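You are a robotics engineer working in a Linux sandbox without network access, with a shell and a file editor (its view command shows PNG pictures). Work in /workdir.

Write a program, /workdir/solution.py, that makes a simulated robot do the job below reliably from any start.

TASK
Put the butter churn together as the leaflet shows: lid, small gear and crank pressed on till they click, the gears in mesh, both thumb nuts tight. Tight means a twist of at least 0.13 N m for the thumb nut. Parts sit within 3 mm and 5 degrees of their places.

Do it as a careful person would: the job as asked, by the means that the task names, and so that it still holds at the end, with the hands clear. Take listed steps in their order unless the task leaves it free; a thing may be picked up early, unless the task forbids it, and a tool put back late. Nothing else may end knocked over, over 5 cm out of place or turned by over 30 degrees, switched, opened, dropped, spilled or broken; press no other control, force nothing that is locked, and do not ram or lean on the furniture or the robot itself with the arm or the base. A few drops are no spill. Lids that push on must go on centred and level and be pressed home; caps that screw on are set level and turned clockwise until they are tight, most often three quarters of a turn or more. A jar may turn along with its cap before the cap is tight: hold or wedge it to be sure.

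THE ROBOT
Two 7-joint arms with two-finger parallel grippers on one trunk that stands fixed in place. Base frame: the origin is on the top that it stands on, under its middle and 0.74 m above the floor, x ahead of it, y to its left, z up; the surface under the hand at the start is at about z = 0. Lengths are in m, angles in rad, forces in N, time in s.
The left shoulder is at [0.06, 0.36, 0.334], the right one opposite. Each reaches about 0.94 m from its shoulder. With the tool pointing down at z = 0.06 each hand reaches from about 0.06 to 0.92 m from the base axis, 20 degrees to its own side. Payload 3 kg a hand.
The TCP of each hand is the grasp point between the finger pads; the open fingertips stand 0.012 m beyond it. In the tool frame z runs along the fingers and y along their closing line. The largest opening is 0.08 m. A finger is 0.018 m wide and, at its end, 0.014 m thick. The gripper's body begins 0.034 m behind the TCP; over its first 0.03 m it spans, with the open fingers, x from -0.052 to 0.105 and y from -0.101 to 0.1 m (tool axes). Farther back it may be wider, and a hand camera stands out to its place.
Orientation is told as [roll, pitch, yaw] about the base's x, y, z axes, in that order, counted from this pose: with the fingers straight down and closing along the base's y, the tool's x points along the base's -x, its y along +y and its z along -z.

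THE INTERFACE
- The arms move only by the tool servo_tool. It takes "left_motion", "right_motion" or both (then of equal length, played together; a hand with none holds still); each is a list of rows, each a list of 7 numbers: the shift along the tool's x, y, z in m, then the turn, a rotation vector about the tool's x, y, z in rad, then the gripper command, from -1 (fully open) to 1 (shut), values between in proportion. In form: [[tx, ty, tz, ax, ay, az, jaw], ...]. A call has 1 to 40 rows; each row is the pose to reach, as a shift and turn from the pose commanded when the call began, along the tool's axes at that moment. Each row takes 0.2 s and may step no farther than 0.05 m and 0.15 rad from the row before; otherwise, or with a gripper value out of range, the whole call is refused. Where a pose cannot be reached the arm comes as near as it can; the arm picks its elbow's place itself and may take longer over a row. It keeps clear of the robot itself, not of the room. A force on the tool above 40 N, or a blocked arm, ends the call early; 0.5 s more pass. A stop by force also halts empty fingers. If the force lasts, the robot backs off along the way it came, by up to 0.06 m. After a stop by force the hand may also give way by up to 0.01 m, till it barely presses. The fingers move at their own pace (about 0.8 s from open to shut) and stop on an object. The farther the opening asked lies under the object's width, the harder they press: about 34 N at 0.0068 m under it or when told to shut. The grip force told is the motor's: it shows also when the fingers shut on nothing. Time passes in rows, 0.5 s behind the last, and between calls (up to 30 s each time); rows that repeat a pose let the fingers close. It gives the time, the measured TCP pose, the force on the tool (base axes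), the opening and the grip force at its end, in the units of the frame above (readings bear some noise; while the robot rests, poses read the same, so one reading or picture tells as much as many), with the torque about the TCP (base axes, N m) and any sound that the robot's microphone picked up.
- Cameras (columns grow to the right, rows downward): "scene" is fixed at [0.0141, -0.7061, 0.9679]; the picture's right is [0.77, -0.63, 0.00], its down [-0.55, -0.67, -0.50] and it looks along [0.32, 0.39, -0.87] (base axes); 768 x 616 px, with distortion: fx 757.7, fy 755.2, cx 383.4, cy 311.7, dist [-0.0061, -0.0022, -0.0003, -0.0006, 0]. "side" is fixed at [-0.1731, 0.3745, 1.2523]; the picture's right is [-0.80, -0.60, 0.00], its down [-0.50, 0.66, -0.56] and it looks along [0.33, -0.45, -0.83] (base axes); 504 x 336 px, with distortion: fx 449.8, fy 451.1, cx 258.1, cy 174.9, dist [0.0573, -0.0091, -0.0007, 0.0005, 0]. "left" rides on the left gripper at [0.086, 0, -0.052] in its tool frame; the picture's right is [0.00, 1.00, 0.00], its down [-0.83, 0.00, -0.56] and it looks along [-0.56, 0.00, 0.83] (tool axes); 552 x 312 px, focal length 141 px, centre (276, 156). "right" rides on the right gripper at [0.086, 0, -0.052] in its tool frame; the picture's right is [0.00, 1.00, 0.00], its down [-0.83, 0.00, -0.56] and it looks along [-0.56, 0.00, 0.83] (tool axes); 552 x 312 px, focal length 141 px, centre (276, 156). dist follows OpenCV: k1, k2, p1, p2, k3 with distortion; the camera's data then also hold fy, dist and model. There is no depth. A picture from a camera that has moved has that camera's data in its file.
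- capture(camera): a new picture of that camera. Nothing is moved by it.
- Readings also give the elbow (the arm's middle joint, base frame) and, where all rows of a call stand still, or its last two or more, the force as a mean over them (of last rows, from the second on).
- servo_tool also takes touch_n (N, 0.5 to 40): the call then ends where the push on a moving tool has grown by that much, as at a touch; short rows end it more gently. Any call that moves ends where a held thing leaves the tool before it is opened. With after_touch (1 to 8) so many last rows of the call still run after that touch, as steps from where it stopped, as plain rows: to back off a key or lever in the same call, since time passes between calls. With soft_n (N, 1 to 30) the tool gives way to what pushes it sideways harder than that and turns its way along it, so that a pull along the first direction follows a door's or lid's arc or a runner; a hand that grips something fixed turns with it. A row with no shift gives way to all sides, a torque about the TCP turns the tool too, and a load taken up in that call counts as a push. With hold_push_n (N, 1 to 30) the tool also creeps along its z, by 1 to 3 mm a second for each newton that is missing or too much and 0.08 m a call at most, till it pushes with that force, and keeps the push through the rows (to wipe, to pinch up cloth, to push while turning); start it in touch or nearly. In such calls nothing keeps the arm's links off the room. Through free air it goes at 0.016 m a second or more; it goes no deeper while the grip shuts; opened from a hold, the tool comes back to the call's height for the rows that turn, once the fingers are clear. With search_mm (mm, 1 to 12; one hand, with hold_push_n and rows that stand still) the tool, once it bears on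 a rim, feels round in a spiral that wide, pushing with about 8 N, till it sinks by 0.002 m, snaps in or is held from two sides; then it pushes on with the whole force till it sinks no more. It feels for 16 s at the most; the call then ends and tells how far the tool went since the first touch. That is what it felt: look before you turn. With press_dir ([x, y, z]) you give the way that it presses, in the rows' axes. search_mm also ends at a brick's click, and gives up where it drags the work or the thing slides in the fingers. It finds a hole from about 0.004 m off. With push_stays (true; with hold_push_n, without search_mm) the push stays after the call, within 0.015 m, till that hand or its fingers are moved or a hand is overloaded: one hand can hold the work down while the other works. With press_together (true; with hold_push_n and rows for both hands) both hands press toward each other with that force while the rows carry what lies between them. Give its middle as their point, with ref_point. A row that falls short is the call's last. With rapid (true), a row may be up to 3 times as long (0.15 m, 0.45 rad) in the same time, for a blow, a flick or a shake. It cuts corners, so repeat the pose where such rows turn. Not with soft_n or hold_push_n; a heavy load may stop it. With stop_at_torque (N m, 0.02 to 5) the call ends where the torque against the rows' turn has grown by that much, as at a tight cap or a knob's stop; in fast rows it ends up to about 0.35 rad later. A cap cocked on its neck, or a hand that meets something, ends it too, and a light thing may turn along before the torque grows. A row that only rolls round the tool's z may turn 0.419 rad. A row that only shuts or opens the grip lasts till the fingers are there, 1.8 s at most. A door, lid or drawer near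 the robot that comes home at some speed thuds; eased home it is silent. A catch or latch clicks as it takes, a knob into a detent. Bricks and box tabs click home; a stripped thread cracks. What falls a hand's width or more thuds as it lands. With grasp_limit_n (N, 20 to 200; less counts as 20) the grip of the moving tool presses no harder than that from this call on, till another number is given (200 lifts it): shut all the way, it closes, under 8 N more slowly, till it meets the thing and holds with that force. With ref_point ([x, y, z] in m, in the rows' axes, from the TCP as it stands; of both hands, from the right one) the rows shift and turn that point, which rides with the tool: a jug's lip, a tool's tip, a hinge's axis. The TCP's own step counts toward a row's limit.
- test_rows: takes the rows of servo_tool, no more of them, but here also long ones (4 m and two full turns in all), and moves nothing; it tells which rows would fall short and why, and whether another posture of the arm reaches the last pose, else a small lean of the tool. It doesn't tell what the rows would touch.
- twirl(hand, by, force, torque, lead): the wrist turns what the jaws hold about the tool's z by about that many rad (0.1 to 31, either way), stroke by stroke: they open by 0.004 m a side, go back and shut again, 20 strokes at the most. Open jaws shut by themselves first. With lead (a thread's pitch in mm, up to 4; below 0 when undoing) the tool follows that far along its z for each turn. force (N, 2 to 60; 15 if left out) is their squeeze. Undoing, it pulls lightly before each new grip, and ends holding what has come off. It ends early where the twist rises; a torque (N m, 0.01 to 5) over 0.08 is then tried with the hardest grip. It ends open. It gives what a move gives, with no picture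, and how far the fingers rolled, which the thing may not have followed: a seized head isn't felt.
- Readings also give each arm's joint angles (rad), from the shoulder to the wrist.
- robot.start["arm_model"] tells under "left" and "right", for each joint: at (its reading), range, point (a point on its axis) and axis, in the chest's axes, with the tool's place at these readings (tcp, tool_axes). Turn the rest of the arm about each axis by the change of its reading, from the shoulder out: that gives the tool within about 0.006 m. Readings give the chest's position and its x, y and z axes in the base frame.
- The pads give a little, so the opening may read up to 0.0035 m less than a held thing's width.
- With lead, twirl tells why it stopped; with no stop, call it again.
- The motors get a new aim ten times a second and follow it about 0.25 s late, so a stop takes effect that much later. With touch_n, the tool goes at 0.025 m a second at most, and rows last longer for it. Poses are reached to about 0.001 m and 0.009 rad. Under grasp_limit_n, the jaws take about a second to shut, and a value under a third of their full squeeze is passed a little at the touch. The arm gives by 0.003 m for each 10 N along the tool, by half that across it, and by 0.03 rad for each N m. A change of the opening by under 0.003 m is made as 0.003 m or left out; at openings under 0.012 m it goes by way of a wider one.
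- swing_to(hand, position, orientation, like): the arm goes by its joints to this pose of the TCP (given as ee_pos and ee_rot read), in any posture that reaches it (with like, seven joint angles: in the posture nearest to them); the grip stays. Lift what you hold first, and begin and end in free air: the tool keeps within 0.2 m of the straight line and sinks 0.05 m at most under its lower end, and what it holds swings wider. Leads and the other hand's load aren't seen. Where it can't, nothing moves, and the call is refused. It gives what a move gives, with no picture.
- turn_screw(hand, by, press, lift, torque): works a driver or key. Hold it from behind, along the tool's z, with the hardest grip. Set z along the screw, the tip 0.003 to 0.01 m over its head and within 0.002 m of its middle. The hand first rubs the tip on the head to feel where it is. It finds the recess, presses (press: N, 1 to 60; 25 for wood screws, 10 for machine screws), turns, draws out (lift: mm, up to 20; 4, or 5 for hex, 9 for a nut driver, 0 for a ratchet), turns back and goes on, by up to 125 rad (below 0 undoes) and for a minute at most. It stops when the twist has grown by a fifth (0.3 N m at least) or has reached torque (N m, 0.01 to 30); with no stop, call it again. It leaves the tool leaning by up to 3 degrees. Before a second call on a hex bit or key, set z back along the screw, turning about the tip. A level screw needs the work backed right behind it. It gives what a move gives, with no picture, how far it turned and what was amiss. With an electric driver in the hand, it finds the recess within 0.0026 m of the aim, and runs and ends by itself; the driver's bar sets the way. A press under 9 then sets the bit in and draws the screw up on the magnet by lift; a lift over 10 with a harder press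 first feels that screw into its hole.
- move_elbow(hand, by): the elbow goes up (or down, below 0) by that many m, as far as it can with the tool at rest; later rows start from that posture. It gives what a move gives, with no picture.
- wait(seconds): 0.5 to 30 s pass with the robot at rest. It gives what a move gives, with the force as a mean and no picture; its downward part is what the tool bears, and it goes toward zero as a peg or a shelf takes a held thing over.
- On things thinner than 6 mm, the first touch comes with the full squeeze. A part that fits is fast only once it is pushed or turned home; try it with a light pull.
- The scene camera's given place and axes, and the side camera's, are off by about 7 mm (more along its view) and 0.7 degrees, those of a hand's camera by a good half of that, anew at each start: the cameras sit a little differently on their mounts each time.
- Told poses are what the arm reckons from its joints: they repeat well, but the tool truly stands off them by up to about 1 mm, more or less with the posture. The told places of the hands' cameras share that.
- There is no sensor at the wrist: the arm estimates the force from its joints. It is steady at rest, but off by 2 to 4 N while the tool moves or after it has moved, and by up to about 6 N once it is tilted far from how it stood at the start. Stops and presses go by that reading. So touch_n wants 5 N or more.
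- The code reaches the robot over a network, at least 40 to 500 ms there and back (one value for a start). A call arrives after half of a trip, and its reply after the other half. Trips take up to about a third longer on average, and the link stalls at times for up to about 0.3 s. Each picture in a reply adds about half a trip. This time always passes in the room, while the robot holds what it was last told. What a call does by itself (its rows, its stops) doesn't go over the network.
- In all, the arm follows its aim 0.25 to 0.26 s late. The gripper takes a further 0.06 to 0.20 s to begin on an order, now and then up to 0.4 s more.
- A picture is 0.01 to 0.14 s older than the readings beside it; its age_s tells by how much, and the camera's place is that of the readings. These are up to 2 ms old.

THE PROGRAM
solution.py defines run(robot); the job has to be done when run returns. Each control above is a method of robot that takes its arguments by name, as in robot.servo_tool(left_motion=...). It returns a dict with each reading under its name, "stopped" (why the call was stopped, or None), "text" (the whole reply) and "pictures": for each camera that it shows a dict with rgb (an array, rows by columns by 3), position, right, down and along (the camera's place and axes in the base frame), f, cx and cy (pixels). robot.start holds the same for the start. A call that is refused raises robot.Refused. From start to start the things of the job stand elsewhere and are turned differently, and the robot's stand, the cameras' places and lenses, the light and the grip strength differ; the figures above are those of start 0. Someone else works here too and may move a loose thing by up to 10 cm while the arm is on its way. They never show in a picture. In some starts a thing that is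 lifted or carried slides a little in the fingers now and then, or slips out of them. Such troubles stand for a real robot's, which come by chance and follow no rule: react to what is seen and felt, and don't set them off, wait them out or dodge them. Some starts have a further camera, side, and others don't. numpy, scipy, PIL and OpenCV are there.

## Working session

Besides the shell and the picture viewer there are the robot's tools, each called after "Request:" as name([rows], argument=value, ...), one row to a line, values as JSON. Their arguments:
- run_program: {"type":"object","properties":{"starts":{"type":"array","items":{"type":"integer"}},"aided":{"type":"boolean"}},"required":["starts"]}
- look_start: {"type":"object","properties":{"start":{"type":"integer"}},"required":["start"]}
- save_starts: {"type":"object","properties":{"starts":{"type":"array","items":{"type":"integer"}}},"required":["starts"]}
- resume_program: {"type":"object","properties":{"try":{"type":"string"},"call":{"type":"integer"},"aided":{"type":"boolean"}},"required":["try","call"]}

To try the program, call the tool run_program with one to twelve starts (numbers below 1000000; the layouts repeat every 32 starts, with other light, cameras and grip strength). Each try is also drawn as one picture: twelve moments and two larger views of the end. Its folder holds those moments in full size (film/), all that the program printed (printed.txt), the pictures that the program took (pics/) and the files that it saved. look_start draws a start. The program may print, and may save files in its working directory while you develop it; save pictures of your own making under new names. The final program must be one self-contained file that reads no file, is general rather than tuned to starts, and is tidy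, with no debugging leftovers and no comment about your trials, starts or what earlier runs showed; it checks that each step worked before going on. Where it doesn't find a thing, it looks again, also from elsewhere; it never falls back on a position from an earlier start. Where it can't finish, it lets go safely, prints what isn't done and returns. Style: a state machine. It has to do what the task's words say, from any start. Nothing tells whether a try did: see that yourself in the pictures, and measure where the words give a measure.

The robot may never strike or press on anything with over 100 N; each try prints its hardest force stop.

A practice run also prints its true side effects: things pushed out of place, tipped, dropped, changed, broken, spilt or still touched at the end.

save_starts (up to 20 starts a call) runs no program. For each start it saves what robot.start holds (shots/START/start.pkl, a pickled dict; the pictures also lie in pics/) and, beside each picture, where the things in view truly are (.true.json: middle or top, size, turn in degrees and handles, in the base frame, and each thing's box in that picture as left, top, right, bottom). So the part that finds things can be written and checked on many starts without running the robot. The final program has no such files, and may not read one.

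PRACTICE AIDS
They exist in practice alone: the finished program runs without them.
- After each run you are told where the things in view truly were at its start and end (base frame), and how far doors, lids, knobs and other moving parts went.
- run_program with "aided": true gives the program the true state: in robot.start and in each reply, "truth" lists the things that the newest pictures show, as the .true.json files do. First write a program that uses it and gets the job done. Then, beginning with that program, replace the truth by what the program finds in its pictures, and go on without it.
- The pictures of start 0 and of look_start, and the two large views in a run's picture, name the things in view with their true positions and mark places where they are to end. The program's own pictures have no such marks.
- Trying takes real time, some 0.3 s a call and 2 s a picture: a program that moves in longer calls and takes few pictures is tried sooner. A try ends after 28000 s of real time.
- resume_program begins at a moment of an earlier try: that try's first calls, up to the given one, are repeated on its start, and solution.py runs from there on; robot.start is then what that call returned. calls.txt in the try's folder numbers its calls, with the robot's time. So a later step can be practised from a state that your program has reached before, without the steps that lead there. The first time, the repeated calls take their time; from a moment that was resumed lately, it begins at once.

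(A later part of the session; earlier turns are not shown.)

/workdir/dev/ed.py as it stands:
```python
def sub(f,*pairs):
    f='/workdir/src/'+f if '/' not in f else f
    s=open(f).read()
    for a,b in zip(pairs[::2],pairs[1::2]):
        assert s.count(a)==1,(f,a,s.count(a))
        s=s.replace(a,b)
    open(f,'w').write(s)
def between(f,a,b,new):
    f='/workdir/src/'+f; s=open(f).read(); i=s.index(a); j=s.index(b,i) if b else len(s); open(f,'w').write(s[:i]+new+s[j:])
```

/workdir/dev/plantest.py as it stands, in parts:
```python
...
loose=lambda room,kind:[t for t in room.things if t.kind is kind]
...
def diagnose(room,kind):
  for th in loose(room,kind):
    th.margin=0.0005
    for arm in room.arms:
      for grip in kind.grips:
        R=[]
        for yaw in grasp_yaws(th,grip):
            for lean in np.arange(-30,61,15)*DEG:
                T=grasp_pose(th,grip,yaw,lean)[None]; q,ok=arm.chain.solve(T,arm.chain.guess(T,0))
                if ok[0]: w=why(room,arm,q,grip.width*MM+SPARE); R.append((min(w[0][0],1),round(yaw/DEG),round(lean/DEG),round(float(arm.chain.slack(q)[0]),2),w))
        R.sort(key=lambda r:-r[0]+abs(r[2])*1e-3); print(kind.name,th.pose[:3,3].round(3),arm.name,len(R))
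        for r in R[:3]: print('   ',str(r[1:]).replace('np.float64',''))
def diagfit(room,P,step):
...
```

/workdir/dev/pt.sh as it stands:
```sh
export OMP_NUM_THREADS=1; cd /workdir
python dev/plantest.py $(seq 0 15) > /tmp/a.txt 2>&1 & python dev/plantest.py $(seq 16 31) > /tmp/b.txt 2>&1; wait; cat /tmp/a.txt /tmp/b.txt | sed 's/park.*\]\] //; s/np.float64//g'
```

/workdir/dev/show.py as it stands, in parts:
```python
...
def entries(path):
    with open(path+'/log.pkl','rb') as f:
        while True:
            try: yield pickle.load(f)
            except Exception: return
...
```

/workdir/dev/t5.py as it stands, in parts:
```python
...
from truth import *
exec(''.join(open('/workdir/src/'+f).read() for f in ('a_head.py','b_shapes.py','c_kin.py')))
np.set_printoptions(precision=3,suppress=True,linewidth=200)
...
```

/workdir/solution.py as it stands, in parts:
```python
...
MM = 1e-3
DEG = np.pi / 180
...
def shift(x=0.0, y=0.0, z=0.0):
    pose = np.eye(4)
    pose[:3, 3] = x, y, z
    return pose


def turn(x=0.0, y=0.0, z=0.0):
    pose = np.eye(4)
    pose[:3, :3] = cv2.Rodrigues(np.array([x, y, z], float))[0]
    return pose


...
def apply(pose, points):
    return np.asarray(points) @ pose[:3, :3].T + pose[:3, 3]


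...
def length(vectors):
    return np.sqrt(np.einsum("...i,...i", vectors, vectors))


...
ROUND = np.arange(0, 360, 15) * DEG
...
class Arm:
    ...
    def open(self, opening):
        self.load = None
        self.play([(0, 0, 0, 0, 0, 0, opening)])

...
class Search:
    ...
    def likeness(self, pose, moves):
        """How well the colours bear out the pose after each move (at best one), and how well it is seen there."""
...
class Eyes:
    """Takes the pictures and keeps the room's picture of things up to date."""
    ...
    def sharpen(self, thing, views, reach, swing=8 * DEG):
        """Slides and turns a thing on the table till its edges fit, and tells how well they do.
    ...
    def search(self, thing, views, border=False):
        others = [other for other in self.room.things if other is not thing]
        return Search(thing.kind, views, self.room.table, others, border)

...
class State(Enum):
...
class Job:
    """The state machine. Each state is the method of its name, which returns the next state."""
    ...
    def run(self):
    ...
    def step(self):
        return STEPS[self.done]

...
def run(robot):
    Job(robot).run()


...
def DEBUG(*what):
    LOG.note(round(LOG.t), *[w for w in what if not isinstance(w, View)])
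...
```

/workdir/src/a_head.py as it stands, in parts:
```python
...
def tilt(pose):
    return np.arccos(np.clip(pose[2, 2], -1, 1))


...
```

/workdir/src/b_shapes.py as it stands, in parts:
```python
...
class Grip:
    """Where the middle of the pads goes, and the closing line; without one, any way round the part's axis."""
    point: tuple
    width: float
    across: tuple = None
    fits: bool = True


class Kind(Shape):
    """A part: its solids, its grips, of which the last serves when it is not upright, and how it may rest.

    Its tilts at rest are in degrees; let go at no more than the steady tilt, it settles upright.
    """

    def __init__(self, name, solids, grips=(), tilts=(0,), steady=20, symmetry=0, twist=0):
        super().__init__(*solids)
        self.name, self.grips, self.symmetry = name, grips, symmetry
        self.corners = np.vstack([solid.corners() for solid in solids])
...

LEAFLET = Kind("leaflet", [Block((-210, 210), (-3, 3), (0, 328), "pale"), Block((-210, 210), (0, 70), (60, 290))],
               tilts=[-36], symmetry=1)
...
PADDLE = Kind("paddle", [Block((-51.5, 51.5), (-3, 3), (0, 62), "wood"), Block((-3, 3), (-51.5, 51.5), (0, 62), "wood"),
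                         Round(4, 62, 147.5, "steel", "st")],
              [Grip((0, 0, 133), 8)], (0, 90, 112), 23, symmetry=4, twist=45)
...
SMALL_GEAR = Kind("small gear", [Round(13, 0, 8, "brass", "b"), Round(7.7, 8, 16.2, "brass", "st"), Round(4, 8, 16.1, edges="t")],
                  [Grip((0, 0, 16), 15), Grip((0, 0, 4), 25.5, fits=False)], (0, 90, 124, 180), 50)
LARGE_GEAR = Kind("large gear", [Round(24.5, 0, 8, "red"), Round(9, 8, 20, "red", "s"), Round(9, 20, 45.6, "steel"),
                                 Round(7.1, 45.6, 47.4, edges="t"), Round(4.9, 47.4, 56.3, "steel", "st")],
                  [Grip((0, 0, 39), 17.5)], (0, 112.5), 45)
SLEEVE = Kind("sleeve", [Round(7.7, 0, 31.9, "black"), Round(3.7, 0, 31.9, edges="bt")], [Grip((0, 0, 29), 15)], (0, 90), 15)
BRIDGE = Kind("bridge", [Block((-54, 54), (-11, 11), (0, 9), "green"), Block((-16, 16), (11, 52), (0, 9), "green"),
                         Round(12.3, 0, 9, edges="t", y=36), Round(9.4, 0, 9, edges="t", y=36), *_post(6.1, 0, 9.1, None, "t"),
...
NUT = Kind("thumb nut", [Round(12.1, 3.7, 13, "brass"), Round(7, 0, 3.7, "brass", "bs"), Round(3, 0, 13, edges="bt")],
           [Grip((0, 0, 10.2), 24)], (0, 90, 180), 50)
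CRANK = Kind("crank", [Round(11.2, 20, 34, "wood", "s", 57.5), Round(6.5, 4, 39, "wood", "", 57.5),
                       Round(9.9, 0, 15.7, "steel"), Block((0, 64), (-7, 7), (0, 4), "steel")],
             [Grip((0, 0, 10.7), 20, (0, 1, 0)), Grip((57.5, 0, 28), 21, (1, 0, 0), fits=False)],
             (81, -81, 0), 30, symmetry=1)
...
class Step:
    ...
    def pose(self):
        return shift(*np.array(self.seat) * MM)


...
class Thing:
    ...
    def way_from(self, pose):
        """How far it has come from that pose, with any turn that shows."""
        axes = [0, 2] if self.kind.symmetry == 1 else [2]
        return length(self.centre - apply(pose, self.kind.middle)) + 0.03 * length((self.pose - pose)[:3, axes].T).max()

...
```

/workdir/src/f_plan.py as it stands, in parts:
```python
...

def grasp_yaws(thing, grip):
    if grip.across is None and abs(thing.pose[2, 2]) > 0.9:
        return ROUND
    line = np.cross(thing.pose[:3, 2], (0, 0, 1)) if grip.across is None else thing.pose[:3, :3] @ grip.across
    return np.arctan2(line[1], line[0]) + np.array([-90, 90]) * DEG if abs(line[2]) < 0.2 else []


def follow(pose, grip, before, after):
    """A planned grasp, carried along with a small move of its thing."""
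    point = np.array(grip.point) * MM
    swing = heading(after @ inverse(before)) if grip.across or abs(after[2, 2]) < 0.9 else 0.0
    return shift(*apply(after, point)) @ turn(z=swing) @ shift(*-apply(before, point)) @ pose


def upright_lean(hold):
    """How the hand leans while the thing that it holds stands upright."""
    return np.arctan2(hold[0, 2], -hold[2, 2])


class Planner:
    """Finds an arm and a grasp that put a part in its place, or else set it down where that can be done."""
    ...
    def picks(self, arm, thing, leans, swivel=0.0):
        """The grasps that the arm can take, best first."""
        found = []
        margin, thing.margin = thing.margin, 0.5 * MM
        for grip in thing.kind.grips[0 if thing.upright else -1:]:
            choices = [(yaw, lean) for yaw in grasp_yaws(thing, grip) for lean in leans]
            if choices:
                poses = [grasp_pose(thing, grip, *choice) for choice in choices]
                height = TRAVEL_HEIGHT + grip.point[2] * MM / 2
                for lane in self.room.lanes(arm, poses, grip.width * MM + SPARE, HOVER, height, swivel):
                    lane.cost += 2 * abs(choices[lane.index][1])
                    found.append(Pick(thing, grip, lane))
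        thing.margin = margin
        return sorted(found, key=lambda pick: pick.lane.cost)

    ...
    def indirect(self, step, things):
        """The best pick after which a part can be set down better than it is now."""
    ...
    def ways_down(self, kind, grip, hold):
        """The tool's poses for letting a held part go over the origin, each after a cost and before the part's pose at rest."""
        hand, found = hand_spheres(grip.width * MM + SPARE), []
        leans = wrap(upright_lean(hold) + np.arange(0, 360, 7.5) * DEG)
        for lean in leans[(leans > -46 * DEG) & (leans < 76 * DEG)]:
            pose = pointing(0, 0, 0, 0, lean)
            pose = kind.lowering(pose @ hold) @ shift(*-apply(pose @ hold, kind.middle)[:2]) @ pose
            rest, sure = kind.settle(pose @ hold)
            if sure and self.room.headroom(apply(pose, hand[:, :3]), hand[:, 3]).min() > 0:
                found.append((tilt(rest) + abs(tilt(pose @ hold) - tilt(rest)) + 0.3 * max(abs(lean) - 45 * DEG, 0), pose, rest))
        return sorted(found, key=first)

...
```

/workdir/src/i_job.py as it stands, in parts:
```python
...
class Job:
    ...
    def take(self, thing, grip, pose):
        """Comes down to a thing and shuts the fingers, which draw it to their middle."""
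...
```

```bash
cd /workdir && export OMP_NUM_THREADS=1 && RND=1 timeout 1500 bash dev/pt.sh > /tmp/rnd1.txt 2>&1; sed -E 's/ (pad|lid|sma|lar|sle|bri|thu|cra)[LR](\[[0-9.]+\])?(<[0-9,]+>)? / /g; s/ [a-z]{3}[LR]~\(-?[0-9]+,-?[0-9]+:0\)//g' /tmp/rnd1.txt | cut -c1-330
```

```text
0: lidL *0sleL *0sleL *0briL~(30,30:0)<2,2> *180thuR~(-0,-0:0) thuR~(45,-30:105) thuR~(45,-23:22) *81craR~(-0,59:22)  20s
noroute left [((12.1), 'other', 38), ((26.6), 'pedR', 74), ((79.6), 'churn', 23)] [((12.5), 'mast', 64), ((71.0), 'wall0', 8), ((81.6), 'pedL', 16)] [ 0.9   0.37  0.5   1.77 -0.2   1.06 -0.49] [ 2.27 -0.53  0.    2.78 -0.51  1.18 -0.87]
1: *90padR~(45,-45:0) lidL<3,1> *0larL *0sleR~(15,15:0)<2,2> X<4,5> briL *0craR~(-0,-0:0)  33s
2: *0lidL *90smaL~(-15,-15:90) smaL~(-0,45:45) larL sleL thuR[3.9] *81craR~(-15,-14:82)  11s
3: *112padR~(-0,-22:90)!6 lidL *124smaR~(-8,26:90) smaR~(-30,38:23) *0larL~(-38,-38:0) sleL *0sleR~(-15,-15:0) *0briL~(37,38:0) *90thuL[5.0] thuR~(37,38:90) thuR~(45,-23:22) *81craR~(-23,58:0)  20s
4: *0lidR larL sleL *0briL *90thuR[5.2] *180thuL~(45,-30:105) thuL~(-0,45:45) *81craR~(45,-36:0)  6s
5: lidL *0larR *0briR *81craR~(45,-36:0)  9s
6: lidL *0smaL *0sleL briL<2,2>!6 *0craR  15s
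7: lidL sleL *0briR~(30,30:0) *180thuR~(15,15:0) thuR~(45,-30:105) thuL~(-23,45:22) *81craR~(45,-36:0)  22s
8: *0padL *180smaL~(45,-30:105) smaL~(30,-23:38) *112FAIL no arm can take the large gear [array([ 0.158, -0.242,  0.015])] 7s
9: lidR *112larL~(30,-45:38) *0sleL *180thuR[5.2] thuR~(45,-30:105) thuR~(45,-23:22) *81craR~(-30,51:0)  10s
10: *112padL~(-15,75:22)<1,3> *90smaL~(-15,45:30) larL *90sleL *90sleR~(45,45:90) sleL~(45,-38:8) *0briR~(15,15:0) *0thuR~(-15,-15:0) *81craR~(45,-36:0)  17s
11: *90padL~(45,-45:0) *180smaL~(45,-30:105) smaR~(-30,38:22) *0larL *90sleL *0sleR~(-0,-0:0) *0briL~(15,15:0) *0thuR~(-0,-0:0) *81craR~(45,-36:0)  13s
12: *0SLIDE[-25.   7.] *124smaR~(-0,34:90) smaR~(-0,45:45)<2,2> larR *0briL *0thuL~(30,30:0) *81craL~(-23,59:0)  17s
13: *90padR~(45,-45:0) *124smaL~(-0,34:90) smaL~(45,-23:23) sleL briR *180thuR~(45,-30:105) thuR~(45,-23:22) *0craR  20s
14: *112padL~(-23,74:15) lidR *0smaR~(37,38:0) *0larR *90sleL *90sleL~(30,30:90) sleR~(45,-38:8) *0briL~(30,30:0) *90thuR[3.9] thuR~(-30,45:15) *0craL  12s
15: *0padL smaR<2,2> *112larR~(-30,67:15) *0sleR *90sleL~(45,-38:8) briL<2,2> *90thuR[5.2] thuL~(-30,45:15) *0craR~(15,15:0)  12s
16: *0lidR *90smaR~(-30,38:22) *112larR~(45,-45:23) sleL briL *81craR~(45,-36:0)  12s
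17: lidR *124FAIL no arm can take the small gear [array([ 0.343, -0.05 ,  0.011])] 5s
18: *0lidR~(-0,-0:0) *0larL *90sleL *0sleR~(15,15:0) *90thuR~(-0,-0:0) *180thuR~(45,-30:105) thuL~(-30,45:15) *0craR  21s
19: *0padL *0smaR *0larL~(7,7:0) sleL<3,1> briL *0thuL~(45,45:0)<3,1> *81craR~(45,-36:0)  15s
20: *0padR *0lidR *112FAIL no arm can take the large gear [array([ 0.207, -0.07 ,  0.015])] 10s
21: lidL *90smaL~(-30,38:23) *90sleL<2,2> sleL~(22,22:90) sleL~(-23,60:8) *90FAIL no arm can take the thumb nut [array([ 0.305, -0.307,  0.012])] 24s
22: *90padR~(30,30:90)<2,2> lidR *180smaR~(-30,45:105) smaR~(-30,38:22) *0larL *90sleL *0sleR~(-8,-8:0) briR thuR[5.0] *81craR~(45,-36:0)  20s
23: *0lidR *124smaR~(-0,34:90) smaR~(-8,45:37) *112larR~(45,-45:23) *90sleR sleL~(45,-38:8) briL<2,2> *0craR~(-0,-0:0)  17s
24: lidR *112larR~(-30,67:15) *90sleL *0sleL *90thuR[5.2] thuL~(-15,45:30) *0craR~(15,15:0)  15s
25: *112padR~(-23,75:15) smaL sleL *90FAIL no arm can take the sleeve [array([ 0.556, -0.145,  0.008])] 8s
26: *0lidR~(-0,-0:0) smaL *112larR~(-30,67:15) *90sleR~(-0,-0:0) sleR~(30,30:90) sleR~(45,-38:8) briL *180thuR~(-0,-0:0) thuL~(45,-30:105)<2,2> thuR~(-30,45:15) *81craR~(-30,51:0)  27s
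27: *0padL *0lidR~(-0,-0:0) *0smaL *0sleL *90sleL~(-0,-0:90) sleL~(-23,60:7) *0briR~(30,30:0) *0thuL~(7,7:0) *81craR~(45,-36:0)  14s
28: *90padL~(45,-45:0) *0lidL larR sleL *0briL~(-8,-8:0) *180thuL~(45,-30:105)<2,2> thuL~(-8,45:37) *81craL~(-8,59:15)  20s
29: lidL *0larL *90sleL~(7,7:0) sleL~(30,30:90)<3,3> sleL~(-23,60:8) *0briL~(-15,-15:0) *180thuR~(-0,-0:0) thuR~(45,-30:105) thuR~(45,-23:23) *81craR~(-30,51:0)  27s
30: lidL *112larL~(45,-45:23) *90sleL sleR~(45,-38:8) *0briR~(-0,-0:0) *90thuR~(-0,-0:0) thuR~(-30,45:15) *81craR~(7,58:30)  20s
31: *0padL *180smaL~(45,-30:105) smaR~(45,-23:22) *0larL *90sleL~(-23,60:8) *90thuR~(-30,45:15) *81craR~(45,-36:0)  12s
```

```bash
cd /workdir && export OMP_NUM_THREADS=1 && python - <<'E'
exec(open('/workdir/dev/ed.py').read())
sub('b_shapes.py','''    """Where the middle of the pads goes, and the closing line; without one, any way round the part's axis."""
    point: tuple
    width: float
    across: tuple = None
    fits: bool = True
''','''    """Where the middle of the pads goes, and the closing line; without one, any way round the part's axis.

    Not with every grip can the part be put on, or be taken when it has fallen over.
    """
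    point: tuple
    width: float
    across: tuple = None
    fits: bool = True
    fallen: bool = True

    def line(self, pose):
        """The closing line on a part in that pose, or None if any will do."""
        if self.across:
            return pose[:3, :3] @ self.across
        return np.cross(pose[:3, 2], (0, 0, 1)) if abs(pose[2, 2]) < 0.9 else None
''','''its grips, of which the last serves when it is not upright, and how it may rest.''','''its grips and how it may rest.''',
'[Grip((0, 0, 16), 15), Grip((0, 0, 4), 25.5, fits=False)], (0, 90, 124, 180), 50)','[Grip((0, 0, 16), 15, fallen=False), Grip((0, 0, 4), 25.5, fits=False), Grip((0, 0, 8), 16, AXIS, False)],\n                  (0, 90, 124, 180), 50)',
'[Grip((0, 0, 29), 15)], (0, 90), 15)','\n              [Grip((0, 0, 29), 15), Grip((0, 0, 16), 31.5, AXIS, False)], (0, 90), 15)',
'[Grip((0, 0, 10.2), 24)], (0, 90, 180), 50)','[Grip((0, 0, 10.2), 24), Grip((0, 0, 6.5), 12.5, AXIS, False)], (0, 90, 180), 50)',
'LEAFLET = Kind(','AXIS = (0, 0, 1)\nLEAFLET = Kind(','edges="bt")], \n','edges="bt")],\n')
between('f_plan.py','def grasp_yaws(thing, grip):','def upright_lean(hold):','''def grasp_yaws(thing, grip):
    line = grip.line(thing.pose)
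    if line is None:
        return ROUND
    return np.arctan2(line[1], line[0]) + np.array([-90, 90]) * DEG if abs(line[2]) < 0.2 else []


def follow(pose, grip, before, after):
    """A planned grasp, carried along with a small move of its thing."""
    point, old, new = np.array(grip.point) * MM, grip.line(before), grip.line(after)
    swing = 0.0 if old is None or new is None else np.arctan2(np.cross(old, new)[2], old[:2] @ new[:2])
    return shift(*apply(after, point)) @ turn(z=swing) @ shift(*-apply(before, point)) @ pose


''')
sub('f_plan.py','''        for grip in thing.kind.grips[0 if thing.upright else -1:]:
            choices = [(yaw, lean) for yaw in grasp_yaws(thing, grip) for lean in leans]
            if choices:''','''        for grip in thing.kind.grips:
            choices = [(yaw, lean) for yaw in grasp_yaws(thing, grip) for lean in leans]
            if choices and (thing.upright or grip.fallen):''',
'''                found.append((tilt(rest) + abs(tilt(pose @ hold) - tilt(rest)) + 0.3 * max(abs(lean) - 45 * DEG, 0), pose, rest))''',
'''                fall, strain = abs(tilt(pose @ hold) - tilt(rest)), max(0.3 * (abs(lean) - 45 * DEG), 0.01 * abs(lean))
                found.append((tilt(rest) + fall + strain, pose, rest))''')
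E
cat > dev/ex14.py <<'E'

# ---- experiment: turn parts through their rests
_ways = Planner.ways_down
class Lab(Job):
    MOST_STATES = 2000; MOST_TROUBLES = 99
    def survey(s):
        s.done = 0
        st = Job.survey(s)
        return State.PLAN
    def plan(s):
        if not hasattr(s, 'cycle'):
            s.cycle = 0; s.up = {}; s.rng = np.random.default_rng(int(abs(s.room.churn.pose[0, 3]) * 1e5)); s.again = None
            for k in (NUT, SMALL_GEAR): k.basins[-1] = (np.pi, (45 if k is NUT else 25) * DEG)
        if LOG.t > 1500: return State.FINISH
        s.cycle += 1
        s.done = [7, 2, 7, 2, 4, 7, 2, 3, 7, 2, 4, 3, 9, 0][s.cycle % 14]
        kind = s.step.kind
        if not s.loose(kind): return State.PLAN
        th = s.loose(kind)[s.rng.integers(len(s.loose(kind))) if s.rng.random() < 0.3 else 0]
        now = tilt(th.pose); top = max(b[0] for b in kind.basins)
        s.up[th] = True if now < 0.1 else False if now > top - 0.1 or kind is PADDLE else s.up.get(th, True)
        up = s.up[th]; flip = s.rng.random() < 0.5
        def ways(self, kind, grip, hold):
            w = _ways(self, kind, grip, hold)
            if up: w = sorted([((c - tilt(r)) + (0.3 * tilt(r) if flip else -0.3 * tilt(r)), p, r) for c, p, r in w if tilt(r) > now + 0.1], key=first)
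            return w
        Planner.ways_down = ways
        Planner.serves = lambda self, arm, step, thing: True
        Planner.can_fit = lambda self, arm, step: True
        s.choice = s.planner.indirect(s.step, [th]) or None
        DEBUG("lab", kind.name, round(now / DEG), up, s.choice is not None)
        if not s.choice: s.up[th] = not up; return State.PLAN
        s.berth = None
        return State.PICK
    def recover(s):
        Job.recover(s); s.room.barred = []
        return State.PLAN if all(any(t.kind is k for t in s.room.things) for k in (NUT, SMALL_GEAR, SLEEVE, LARGE_GEAR)) and len(s.room.things) == 12 else State.SURVEY
NAMES = {'small gear': SMALL_GEAR, 'thumb nut': NUT, 'black sleeve': SLEEVE, 'large gear': LARGE_GEAR, 'butter churn crank': CRANK, 'maple paddle': PADDLE}
def locate(self, thing, view):
    before = thing.pose
    ts = [t for t in LOG.truth if NAMES.get(t['name']) is thing.kind]
    if not ts: return 0.0
    t = min(ts, key=lambda t: length(t['centre'] - thing.centre))
    if length(t['centre'] - thing.centre) > 0.15: return 0.0
    DEBUG("outcome", thing.kind.name, round(tilt(thing.pose) / DEG), t['tilt'], ((t['centre'] - thing.centre) / MM).round())
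    rest = min(thing.kind.rests, key=lambda r: abs(tilt(r) - t['tilt'] * DEG))
    if abs(tilt(rest) - tilt(thing.pose)) > 0.1 or length((t['centre'] - thing.centre)[:2]) > 0.012:
        fits = []
        for r in [r for r in thing.kind.rests if abs(tilt(r) - tilt(rest)) < 0.05]:
            for yaw in ROUND if thing.kind.symmetry or 0.1 < tilt(r) < 3 else [0]:
                thing.pose = shift(*t['centre'][:2]) @ turn(z=yaw) @ shift(*-apply(r, thing.kind.middle)[:2]) @ r
                sc = self.sharpen(thing, [view], 3 * MM)
                fits.append((sc + self.search(thing, [view]).likeness(thing.pose, np.eye(4)[None])[0][0], thing.pose))
        thing.pose = max(fits, key=first)[1]
    thing.pose = shift(*(t['centre'] - thing.centre)[:2]) @ thing.pose
    score = self.sharpen(thing, [view], 3 * MM)
    DEBUG("truepose", thing.kind.name, thing.pose, round(score, 2))
    return min(thing.way_from(before), 0.007 if abs(tilt(thing.pose) - tilt(before)) < 0.1 and thing.way_from(before) < 0.02 else 1)
Eyes.locate = locate
_look = Eyes.look
def look(self, arm):
    v = _look(self, arm); DEBUG("belief", [(t.kind.name, t.pose) for t in self.room.things], [(t.kind.name, t.pose) for t in v.load]); return v
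Eyes.look = look
_pick = Job.pick
def pick(s):
    st = _pick(s)
    if st is State.PLAN and s.again is not s.choice.thing: s.cycle -= 1; s.again = s.choice.thing
    return st
Lab.pick = pick
def _run(robot): Lab(robot).run()
E
bash dev/mk.sh; cat dev/ex14.py >> solution.py; python -m pyflakes solution.py; (RND=1 timeout 300 python dev/plantest.py 21 25 17 | sed 's/park.*\]\] //' | cut -c1-400)
```

```text
21: padR~(-0,-0:0) padL lidL *90smaL~(-30,38:23) smaL larR~(-8,-8:0) larL *90sleL<2,2> sleL~(22,22:90) sleL~(-23,60:8) sleL briL~(15,15:0) briL thuR~(-0,-0:0) thuL[4.2] *90thuR~(37,-3:90) thuL~(-8,45:38) thuL[3.9] *0craR~(-0,-0:0) craL  18s
25: *112padR~(-23,75:15) padL lidR~(-0,-0:0) lidL smaL larL sleL *90sleL~(-0,-2:90) sleR~(45,-38:8) sleL *0briL<2,2> thuR~(30,30:0) thuL[4.5] thuR~(37,38:0) thuL[4.7] *81craR~(45,-36:0) craL  12s
17: padL lidR *124FAIL no arm can take the small gear [array([ 0.343, -0.05 ,  0.011])] 3s
python3.13: No module named pyflakes
```

Request:
run_program(starts=[132,144,148,155,156,159], aided=true)

```text
start 132: the program ran to its end; ended at 1574 s after 780 calls; force stops 0; side effects: none; picture: runs/027_start132/film.png
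truly, at the start (base frame, m): butter churn jar middle [0.316, 0.016, 0.063], turned 24.0 degrees; maple paddle middle [0.291, -0.27, 0.074], turned 73.0 degrees; large gear middle [0.318, -0.159, 0.029], turned 169.0 degrees; gear bridge middle [0.434, -0.379, 0.005], turned -56.0 degrees; black sleeve middle [0.447, -0.278, 0.016], turned -31.0 degrees; black sleeve middle [0.393, -0.129, 0.016], turned 74.0 degrees; butter churn lid middle [0.502, -0.688, 0.034], turned -154.0 degrees; small gear middle [0.469, -0.16, 0.008], turned 54.0 degrees; thumb nut middle [0.465, -0.535, 0.007], turned -1.0 degrees; thumb nut middle [0.345, -0.447, 0.007], turned -84.0 degrees; butter churn crank middle [0.394, -0.543, 0.012], turned 129.0 degrees; butter churn leaflet middle [0.679, -0.202, 0.133], turned -88.0 degrees
truly, at the end (base frame, m): 
stage: there is no place to stand the thumb nut
pick: the fingers did not close on the thumb nut
stage: the table was not felt under the part
stage: there is no place to stand the thumb nut
stage: there is no place to stand the thumb nut
stage: the table was not felt under the part
Not done: paddle, lid, small gear, large gear, sleeve, sleeve, bridge, thumb nut, thumb nut, crank
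[calls 780 sim 1574 real 2507 cpu 323]

start 144: the program ran to its end; ended at 1564 s after 820 calls; force stops 0; side effects: none; picture: runs/027_start144/film.png
truly, at the start (base frame, m): butter churn jar middle [0.36, -0.174, 0.063], turned 174.0 degrees; maple paddle middle [0.203, -0.057, 0.074], turned 34.0 degrees; large gear middle [0.372, 0.114, 0.029], turned 84.0 degrees; gear bridge middle [0.234, -0.25, 0.005], turned -98.0 degrees; black sleeve middle [0.539, 0.158, 0.016], turned -108.0 degrees; black sleeve middle [0.54, -0.105, 0.016], turned -121.0 degrees; butter churn lid middle [0.473, -0.354, 0.034], turned -146.0 degrees; small gear middle [0.494, 0.316, 0.008], turned 137.0 degrees; thumb nut middle [0.253, -0.444, 0.007], turned -45.0 degrees; thumb nut middle [0.327, -0.579, 0.007], turned 72.0 degrees; butter churn crank middle [0.434, -0.533, 0.012], turned -107.0 degrees; butter churn leaflet middle [0.692, -0.182, 0.133], turned -90.0 degrees
truly, at the end (base frame, m): butter churn jar middle [0.36, -0.174, 0.063], turned 174.0 degrees; maple paddle middle [0.209, -0.051, 0.074], turned 44.0 degrees; large gear middle [0.372, 0.114, 0.029], turned 84.0 degrees; gear bridge middle [0.234, -0.25, 0.005], turned -98.0 degrees; black sleeve middle [0.441, -0.016, 0.016], turned -140.0 degrees; black sleeve middle [0.461, 0.223, 0.016], turned -175.0 degrees; butter churn lid middle [0.473, -0.354, 0.034], turned -146.0 degrees; small gear middle [0.276, -0.717, 0.013], turned 138.0 degrees; thumb nut middle [0.153, 0.263, 0.007], turned 93.0 degrees; thumb nut middle [0.238, 0.18, 0.007], turned 82.0 degrees; butter churn crank middle [0.252, 0.144, 0.012], turned 148.0 degrees
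stage: there is no place to stand the thumb nut
pick: the hand did not get down to the small gear
pick: the fingers did not close on the thumb nut
stage: there is no place to stand the thumb nut
stage: the table was not felt under the part
stage: the thumb nut is no longer held as it was taken
stage: the small gear is no longer held as it was taken
pick: the right arm fell short
stage: the crank is no longer held as it was taken
stage: the table was not felt under the part
Not done: paddle, lid, small gear, large gear, sleeve, sleeve, bridge, thumb nut, thumb nut, crank
[calls 820 sim 1564 real 2562 cpu 395]

start 148: the program ran to its end; ended at 1629 s after 936 calls; force stops 0; side effects: none; picture: runs/027_start148/film.png
truly, at the start (base frame, m): butter churn jar middle [0.307, -0.115, 0.063], turned 38.0 degrees; maple paddle middle [0.186, 0.08, 0.074], turned -57.0 degrees; large gear middle [0.171, -0.076, 0.029], turned -129.0 degrees; gear bridge middle [0.439, -0.292, 0.005], turned -13.0 degrees; black sleeve middle [0.203, -0.158, 0.016], turned 175.0 degrees; black sleeve middle [0.159, 0.215, 0.016], turned 106.0 degrees; butter churn lid middle [0.647, -0.253, 0.034], turned 61.0 degrees; small gear middle [0.309, -0.254, 0.008], turned 51.0 degrees; thumb nut middle [0.359, 0.0, 0.007], turned -116.0 degrees; thumb nut middle [0.485, -0.448, 0.007], turned -61.0 degrees; butter churn crank middle [0.354, -0.423, 0.012], turned 12.0 degrees; butter churn leaflet middle [0.5, 0.095, 0.133], turned -43.0 degrees
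truly, at the end (base frame, m): 
pick: the fingers did not close on the small gear
stage: the table was not felt under the part
pick: the fingers did not close on the small gear
pick: the fingers did not close on the small gear
pick: the fingers did not close on the small gear
stage: there is no place to stand the thumb nut
pick: the fingers did not close on the small gear
pick: the fingers did not close on the sleeve
pick: the fingers did not close on the small gear
pick: the fingers did not close on the small gear
pick: the fingers did not close on the sleeve
stage: there is no place to stand the thumb nut
pick: the fingers did not close on the small gear
pick: the fingers did not close on the small gear
pick: the fingers did not close on the sleeve
pick: the fingers did not close on the small gear
pick: the fingers did not close on the small gear
stage: the sleeve does not show in the fingers as it should
pick: the fingers did not close on the small gear
pick: the fingers did not close on the small gear
pick: the fingers did not close on the sleeve
stage: the table was not felt under the part
Not done: paddle, lid, small gear, large gear, sleeve, sleeve, bridge, thumb nut, thumb nut, crank
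[calls 936 sim 1629 real 2626 cpu 434]

start 155: the program ran to its end; ended at 1547 s after 753 calls; force stops 0; side effects: none; picture: runs/027_start155/film.png
truly, at the start (base frame, m): butter churn jar middle [0.302, -0.257, 0.063], turned 118.0 degrees; maple paddle middle [0.471, 0.079, 0.074], turned 34.0 degrees; large gear middle [0.398, -0.101, 0.029], turned -27.0 degrees; gear bridge middle [0.318, -0.436, 0.005], turned -70.0 degrees; black sleeve middle [0.339, 0.008, 0.016], turned -127.0 degrees; black sleeve middle [0.327, -0.124, 0.016], turned 74.0 degrees; butter churn lid middle [0.476, -0.513, 0.034], turned -17.0 degrees; small gear middle [0.391, -0.029, 0.008], turned 20.0 degrees; thumb nut middle [0.433, -0.254, 0.007], turned 105.0 degrees; thumb nut middle [0.229, -0.545, 0.007], turned -6.0 degrees; butter churn crank middle [0.309, -0.554, 0.012], turned 12.0 degrees; butter churn leaflet middle [0.682, -0.296, 0.133], turned -89.0 degrees
truly, at the end (base frame, m): butter churn jar middle [0.302, -0.257, 0.063], turned 118.0 degrees; maple paddle middle [0.2, -0.05, 0.074], turned 60.0 degrees; large gear middle [0.467, -0.054, 0.029], turned -33.0 degrees; gear bridge middle [0.318, -0.436, 0.005], turned -70.0 degrees; black sleeve middle [0.406, 0.07, 0.008], turned -1.0 degrees; black sleeve middle [0.163, 0.151, 0.016], turned -75.0 degrees; butter churn lid middle [0.476, -0.513, 0.034], turned -17.0 degrees; small gear middle [0.439, 0.169, 0.011], turned -37.0 degrees; thumb nut middle [0.433, -0.255, 0.007], turned 105.0 degrees; thumb nut middle [0.229, -0.546, 0.007], turned -7.0 degrees; butter churn crank middle [0.161, -0.829, 0.038], turned 165.0 degrees
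stage: there is no place to stand the thumb nut
stage: there is no place to stand the thumb nut
pick: the small gear is no longer held as it was taken
stage: the sleeve is no longer held as it was taken
pick: the small gear is no longer held as it was taken
pick: the fingers did not close on the small gear
stage: the small gear does not show in the fingers as it should
Not done: paddle, lid, small gear, large gear, sleeve, sleeve, bridge, thumb nut, thumb nut, crank
[calls 753 sim 1547 real 2501 cpu 359]

start 156: the program ran to its end; ended at 1546 s after 777 calls; force stops 0; side effects: none; picture: runs/027_start156/film.png
truly, at the start (base frame, m): butter churn jar middle [0.237, -0.006, 0.063], turned -173.0 degrees; maple paddle middle [0.312, 0.494, 0.074], turned 115.0 degrees; large gear middle [0.494, 0.283, 0.029], turned 149.0 degrees; gear bridge middle [0.21, -0.154, 0.005], turned -66.0 degrees; black sleeve middle [0.488, 0.05, 0.016], turned -161.0 degrees; black sleeve middle [0.102, 0.024, 0.016], turned -124.0 degrees; butter churn lid middle [0.406, -0.167, 0.034], turned -61.0 degrees; small gear middle [0.379, 0.205, 0.008], turned 114.0 degrees; thumb nut middle [0.298, -0.294, 0.007], turned 51.0 degrees; thumb nut middle [0.23, -0.285, 0.007], turned 145.0 degrees; butter churn crank middle [0.376, 0.013, 0.012], turned 56.0 degrees; butter churn leaflet middle [0.643, -0.007, 0.133], turned -89.0 degrees
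truly, at the end (base frame, m): butter churn jar middle [0.237, -0.006, 0.063], turned -173.0 degrees; maple paddle middle [0.33, 0.507, 0.074], turned 108.0 degrees; large gear middle [0.494, 0.283, 0.029], turned 149.0 degrees; gear bridge middle [0.21, -0.154, 0.005], turned -66.0 degrees; black sleeve middle [0.23, 0.219, 0.008], turned 119.0 degrees; black sleeve middle [0.102, 0.024, 0.016], turned -124.0 degrees; butter churn lid middle [0.406, -0.167, 0.034], turned -61.0 degrees; small gear middle [0.284, 0.068, 0.013], turned -158.0 degrees; thumb nut middle [0.298, -0.295, 0.007], turned 54.0 degrees; thumb nut middle [0.146, -0.274, 0.007], turned 144.0 degrees; butter churn crank middle [0.4, 0.038, 0.02], turned 104.0 degrees
stage: there is no place to stand the thumb nut
stage: there is no place to stand the thumb nut
stage: the small gear does not show in the fingers as it should
stage: the table was not felt under the part
pick: the fingers did not close on the small gear
pick: the fingers did not close on the small gear
stage: the table was not felt under the part
pick: the fingers did not close on the small gear
pick: the fingers did not close on the small gear
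stage: the small gear is no longer held as it was taken
Not done: crank
[calls 777 sim 1546 real 2460 cpu 439]

start 159: the program ran to its end; ended at 1548 s after 766 calls; force stops 0; side effects: none; picture: runs/027_start159/film.png
truly, at the start (base frame, m): butter churn jar middle [0.251, -0.157, 0.063], turned 141.0 degrees; maple paddle middle [0.414, -0.032, 0.074], turned -109.0 degrees; large gear middle [0.293, -0.001, 0.029], turned 156.0 degrees; gear bridge middle [0.261, -0.335, 0.005], turned -74.0 degrees; black sleeve middle [0.349, -0.335, 0.016], turned -164.0 degrees; black sleeve middle [0.411, -0.126, 0.016], turned -55.0 degrees; butter churn lid middle [0.46, -0.323, 0.034], turned -175.0 degrees; small gear middle [0.479, -0.156, 0.008], turned 89.0 degrees; thumb nut middle [0.615, -0.59, 0.007], turned -143.0 degrees; thumb nut middle [0.388, -0.478, 0.007], turned 105.0 degrees; butter churn crank middle [0.352, -0.654, 0.012], turned 176.0 degrees; butter churn leaflet middle [0.68, -0.263, 0.133], turned -91.0 degrees
truly, at the end (base frame, m): butter churn jar middle [0.251, -0.157, 0.063], turned 141.0 degrees; maple paddle middle [0.415, -0.044, 0.074], turned -121.0 degrees; large gear middle [0.293, -0.001, 0.029], turned 156.0 degrees; gear bridge middle [0.261, -0.335, 0.005], turned -74.0 degrees; black sleeve middle [0.43, 0.133, 0.016], turned 149.0 degrees; black sleeve middle [0.246, 0.128, 0.016], turned 141.0 degrees; butter churn lid middle [0.46, -0.323, 0.034], turned -175.0 degrees; small gear middle [0.15, -0.828, 0.011], turned 51.0 degrees; thumb nut middle [0.614, -0.589, 0.007], turned -144.0 degrees; thumb nut middle [0.226, -0.771, 0.013], turned -45.0 degrees; butter churn crank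 middle [0.149, 0.069, 0.012], turned 75.0 degrees
stage: there is no place to stand the thumb nut
stage: there is no place to stand the thumb nut
stage: the table was not felt under the part
pick: the hand did not get down to the small gear
stage: the small gear does not show in the fingers as it should
stage: the table was not felt under the part
stage: the small gear does not show in the fingers as it should
Not done: small gear, large gear, sleeve, sleeve, bridge, thumb nut, thumb nut, crank
[calls 766 sim 1548 real 2463 cpu 400]
```

```bash
cd /workdir && export OMP_NUM_THREADS=1 && cat > dev/t36.py <<'E'
import sys,glob,numpy as np
sys.path.insert(0,'/workdir/dev')
from show import entries
from scipy.spatial.transform import Rotation
from collections import defaultdict
L=defaultdict(list)
for path in sorted(glob.glob('runs/'+sys.argv[1]+'*')):
    line=None; kind=None; T=None
    def near(r,p):
        c=[t for t in r.get('truth') or [] if t['name'].endswith(kind.split()[-1]) and kind.split()[0] in t['name']]
        return min(c,key=lambda t:np.linalg.norm(t['centre']-p)) if c else None
    for n,name,kw,r in entries(path):
        if name=='note':
            if r[1]=='lab':
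                if line and 'take' in line or line and 'REC' in line: L[kind].append(line)
                kind=r[2]; line=f'{path[-3:]}@{n} {r[3]}{"^" if r[4] else "v"}'; seen=False
            if line is None: continue
            if r[1]=='state':
                st=r[2]
                if st=='RECOVER': line+=' REC'
            if r[1]=='outcome' and not seen: line+=f' true{r[4]}'; seen=True
            if r[1]=='take': line+=f' take(l{lean:.0f} z{p[2]*1e3:.0f} g{r[2]} t{t and t["tilt"]})'
            if r[1]=='hold': line+=f' h{r[2]},{r[3]}/{t and t["tilt"]}'+(f'{r[6][1]:+.0f}' if r[3]>r[2]+.15 else '')
        elif name!='capture' and line:
            s='left' if 'left_motion' in kw or kw.get('hand')=='left' else 'right'
            p=np.array(r[s+'_ee_pos']); R=Rotation.from_euler('xyz',r[s+'_ee_rot']).as_matrix(); lean=np.degrees(np.arctan2(-R[2,0],R[2,2])); t0=t if 't' in dir() else None; t=near(r,p)
            if st=='STAGE' and 'touch_n' in kw: line+=f' down(l{lean:.0f} z{p[2]*1e3:.0f} {t0 and t0["tilt"]}>{t and t["tilt"]} zc{t and t["centre"][2]*1e3:.0f} F{r[s+"_wrist_force"][2]:.0f}{"" if r["stopped"] else " nostop"})'; after=2
            elif st=='STAGE' and 'down' in line and after:
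                after-=1
                if not after: line+=f' => {t and t["tilt"]}'
            if 'left the' in (r.get('stopped') or ''): line+=' LEFT'
for k,v in L.items():
    if len(sys.argv)>2 and k not in sys.argv[2].split(','): continue
    print(k); print('\n'.join(sorted(v,key=lambda l:l.split()[1])))
E
python dev/t36.py 027 "thumb nut"
```

```text
Traceback (most recent call last):
  File "/workdir/dev/t36.py", line 27, in <module>
    if st=='STAGE' and 'touch_n' in kw: line+=f' down(l{lean:.0f} z{p[2]*1e3:.0f} {t0 and t0["tilt"]}>{t and t["tilt"]} zc{t and t["centre"][2]*1e3:.0f} F{r[s+"_wrist_force"][2]:.0f}{"" if r["stopped"] else " nostop"})'; after=2
                                                                                                                          ^^^^^^^^^^^^^^^^^^^^^^^^^^^^^^
TypeError: unsupported format string passed to NoneType.__format__
```

```bash
cd /workdir && export OMP_NUM_THREADS=1 && sed -i 's/zc{t and t\["centre"\]\[2\]\*1e3:.0f}/zc{t and round(t["centre"][2]*1e3)}/' dev/t36.py && python dev/t36.py 027 "thumb nut" | sed 's/np.float64//g'
```

```text
thumb nut
132@49 0^ true0 take(l45 z18 g24.0 t0) h1.82,1.86/0 REC
132@169 0^ true0 take(l45 z18 g0.0 t0) REC
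132@205 0^ true0 take(l45 z19 g23.5 tNone) h1.96,2.01/None h1.47,1.48/None down(l-30 z20 None>None zcNone F0) => None
132@360 0^ true0 take(l45 z19 g23.5 t0) h1.83,1.88/0 REC
132@518 0^ true0 take(l45 z19 g24.0 tNone) h1.71,1.76/None REC
144@44 0^ true0 take(l45 z18 g23.3 tNone) h1.74,1.79/None REC
144@148 0^ true0 take(l45 z18 g0.0 t0) REC
144@176 0^ true0 take(l45 z19 g23.3 t1) h1.71,1.75/1 REC
144@376 0^ true0 take(l45 z18 g23.3 tNone) h1.75,1.81/None LEFT REC
144@461 0^ true0 take(l45 z18 g23.7 t1) h1.61,1.76/2 h1.45,1.45/72 down(l-26 z22 72>72 zc13 F-3) => 90
148@306 0^ true0 take(l45 z18 g23.9 tNone) h1.89,1.94/None REC
148@503 0^ true0 take(l45 z18 g23.9 tNone) h1.9,1.92/None REC
148@662 0^ true0 take(l45 z19 g23.2 tNone) h1.88,1.91/None h1.74,1.8/None down(l-30 z19 None>None zcNone F3) => None
155@43 0^ true0 take(l45 z18 g23.8 t0) h1.72,1.72/0 REC
155@151 0^ true0 take(l45 z18 g23.3 t0) h1.83,1.85/0 REC
156@45 0^ true0 take(l44 z18 g23.8 t1) h1.78,1.79/1 REC
156@169 0^ true0 take(l45 z18 g23.8 t0) h1.63,1.71/0 REC
159@93 0^ true0 take(l45 z18 g23.5 t1) h1.69,1.72/1 REC
159@204 0^ true0 take(l45 z18 g23.5 t0) h1.63,1.66/0 REC
159@418 0^ true0 take(l45 z19 g23.8 tNone) h1.76,1.8/None h1.61,1.65/None down(l-30 z20 None>None zcNone F0) => None
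132@605 180v true180 take(l45 z17 g23.8 t180) h1.77,1.78/180 h1.63,1.66/105 down(l-30 z20 105>105 zc14 F2) => 90
144@585 180v true180 REC
132@453 90^ true90 take(l45 z20 g23.5 t90) h1.5,1.55/90 h1.59,1.6/157 down(l-22 z15 157>158 zc13 F1) => 180
144@618 90^ true90 take(l-15 z19 g24.1 t90) h1.34,1.34/90 h1.45,1.46/143 down(l37 z15 142>142 zc13 F-2) => 180
```

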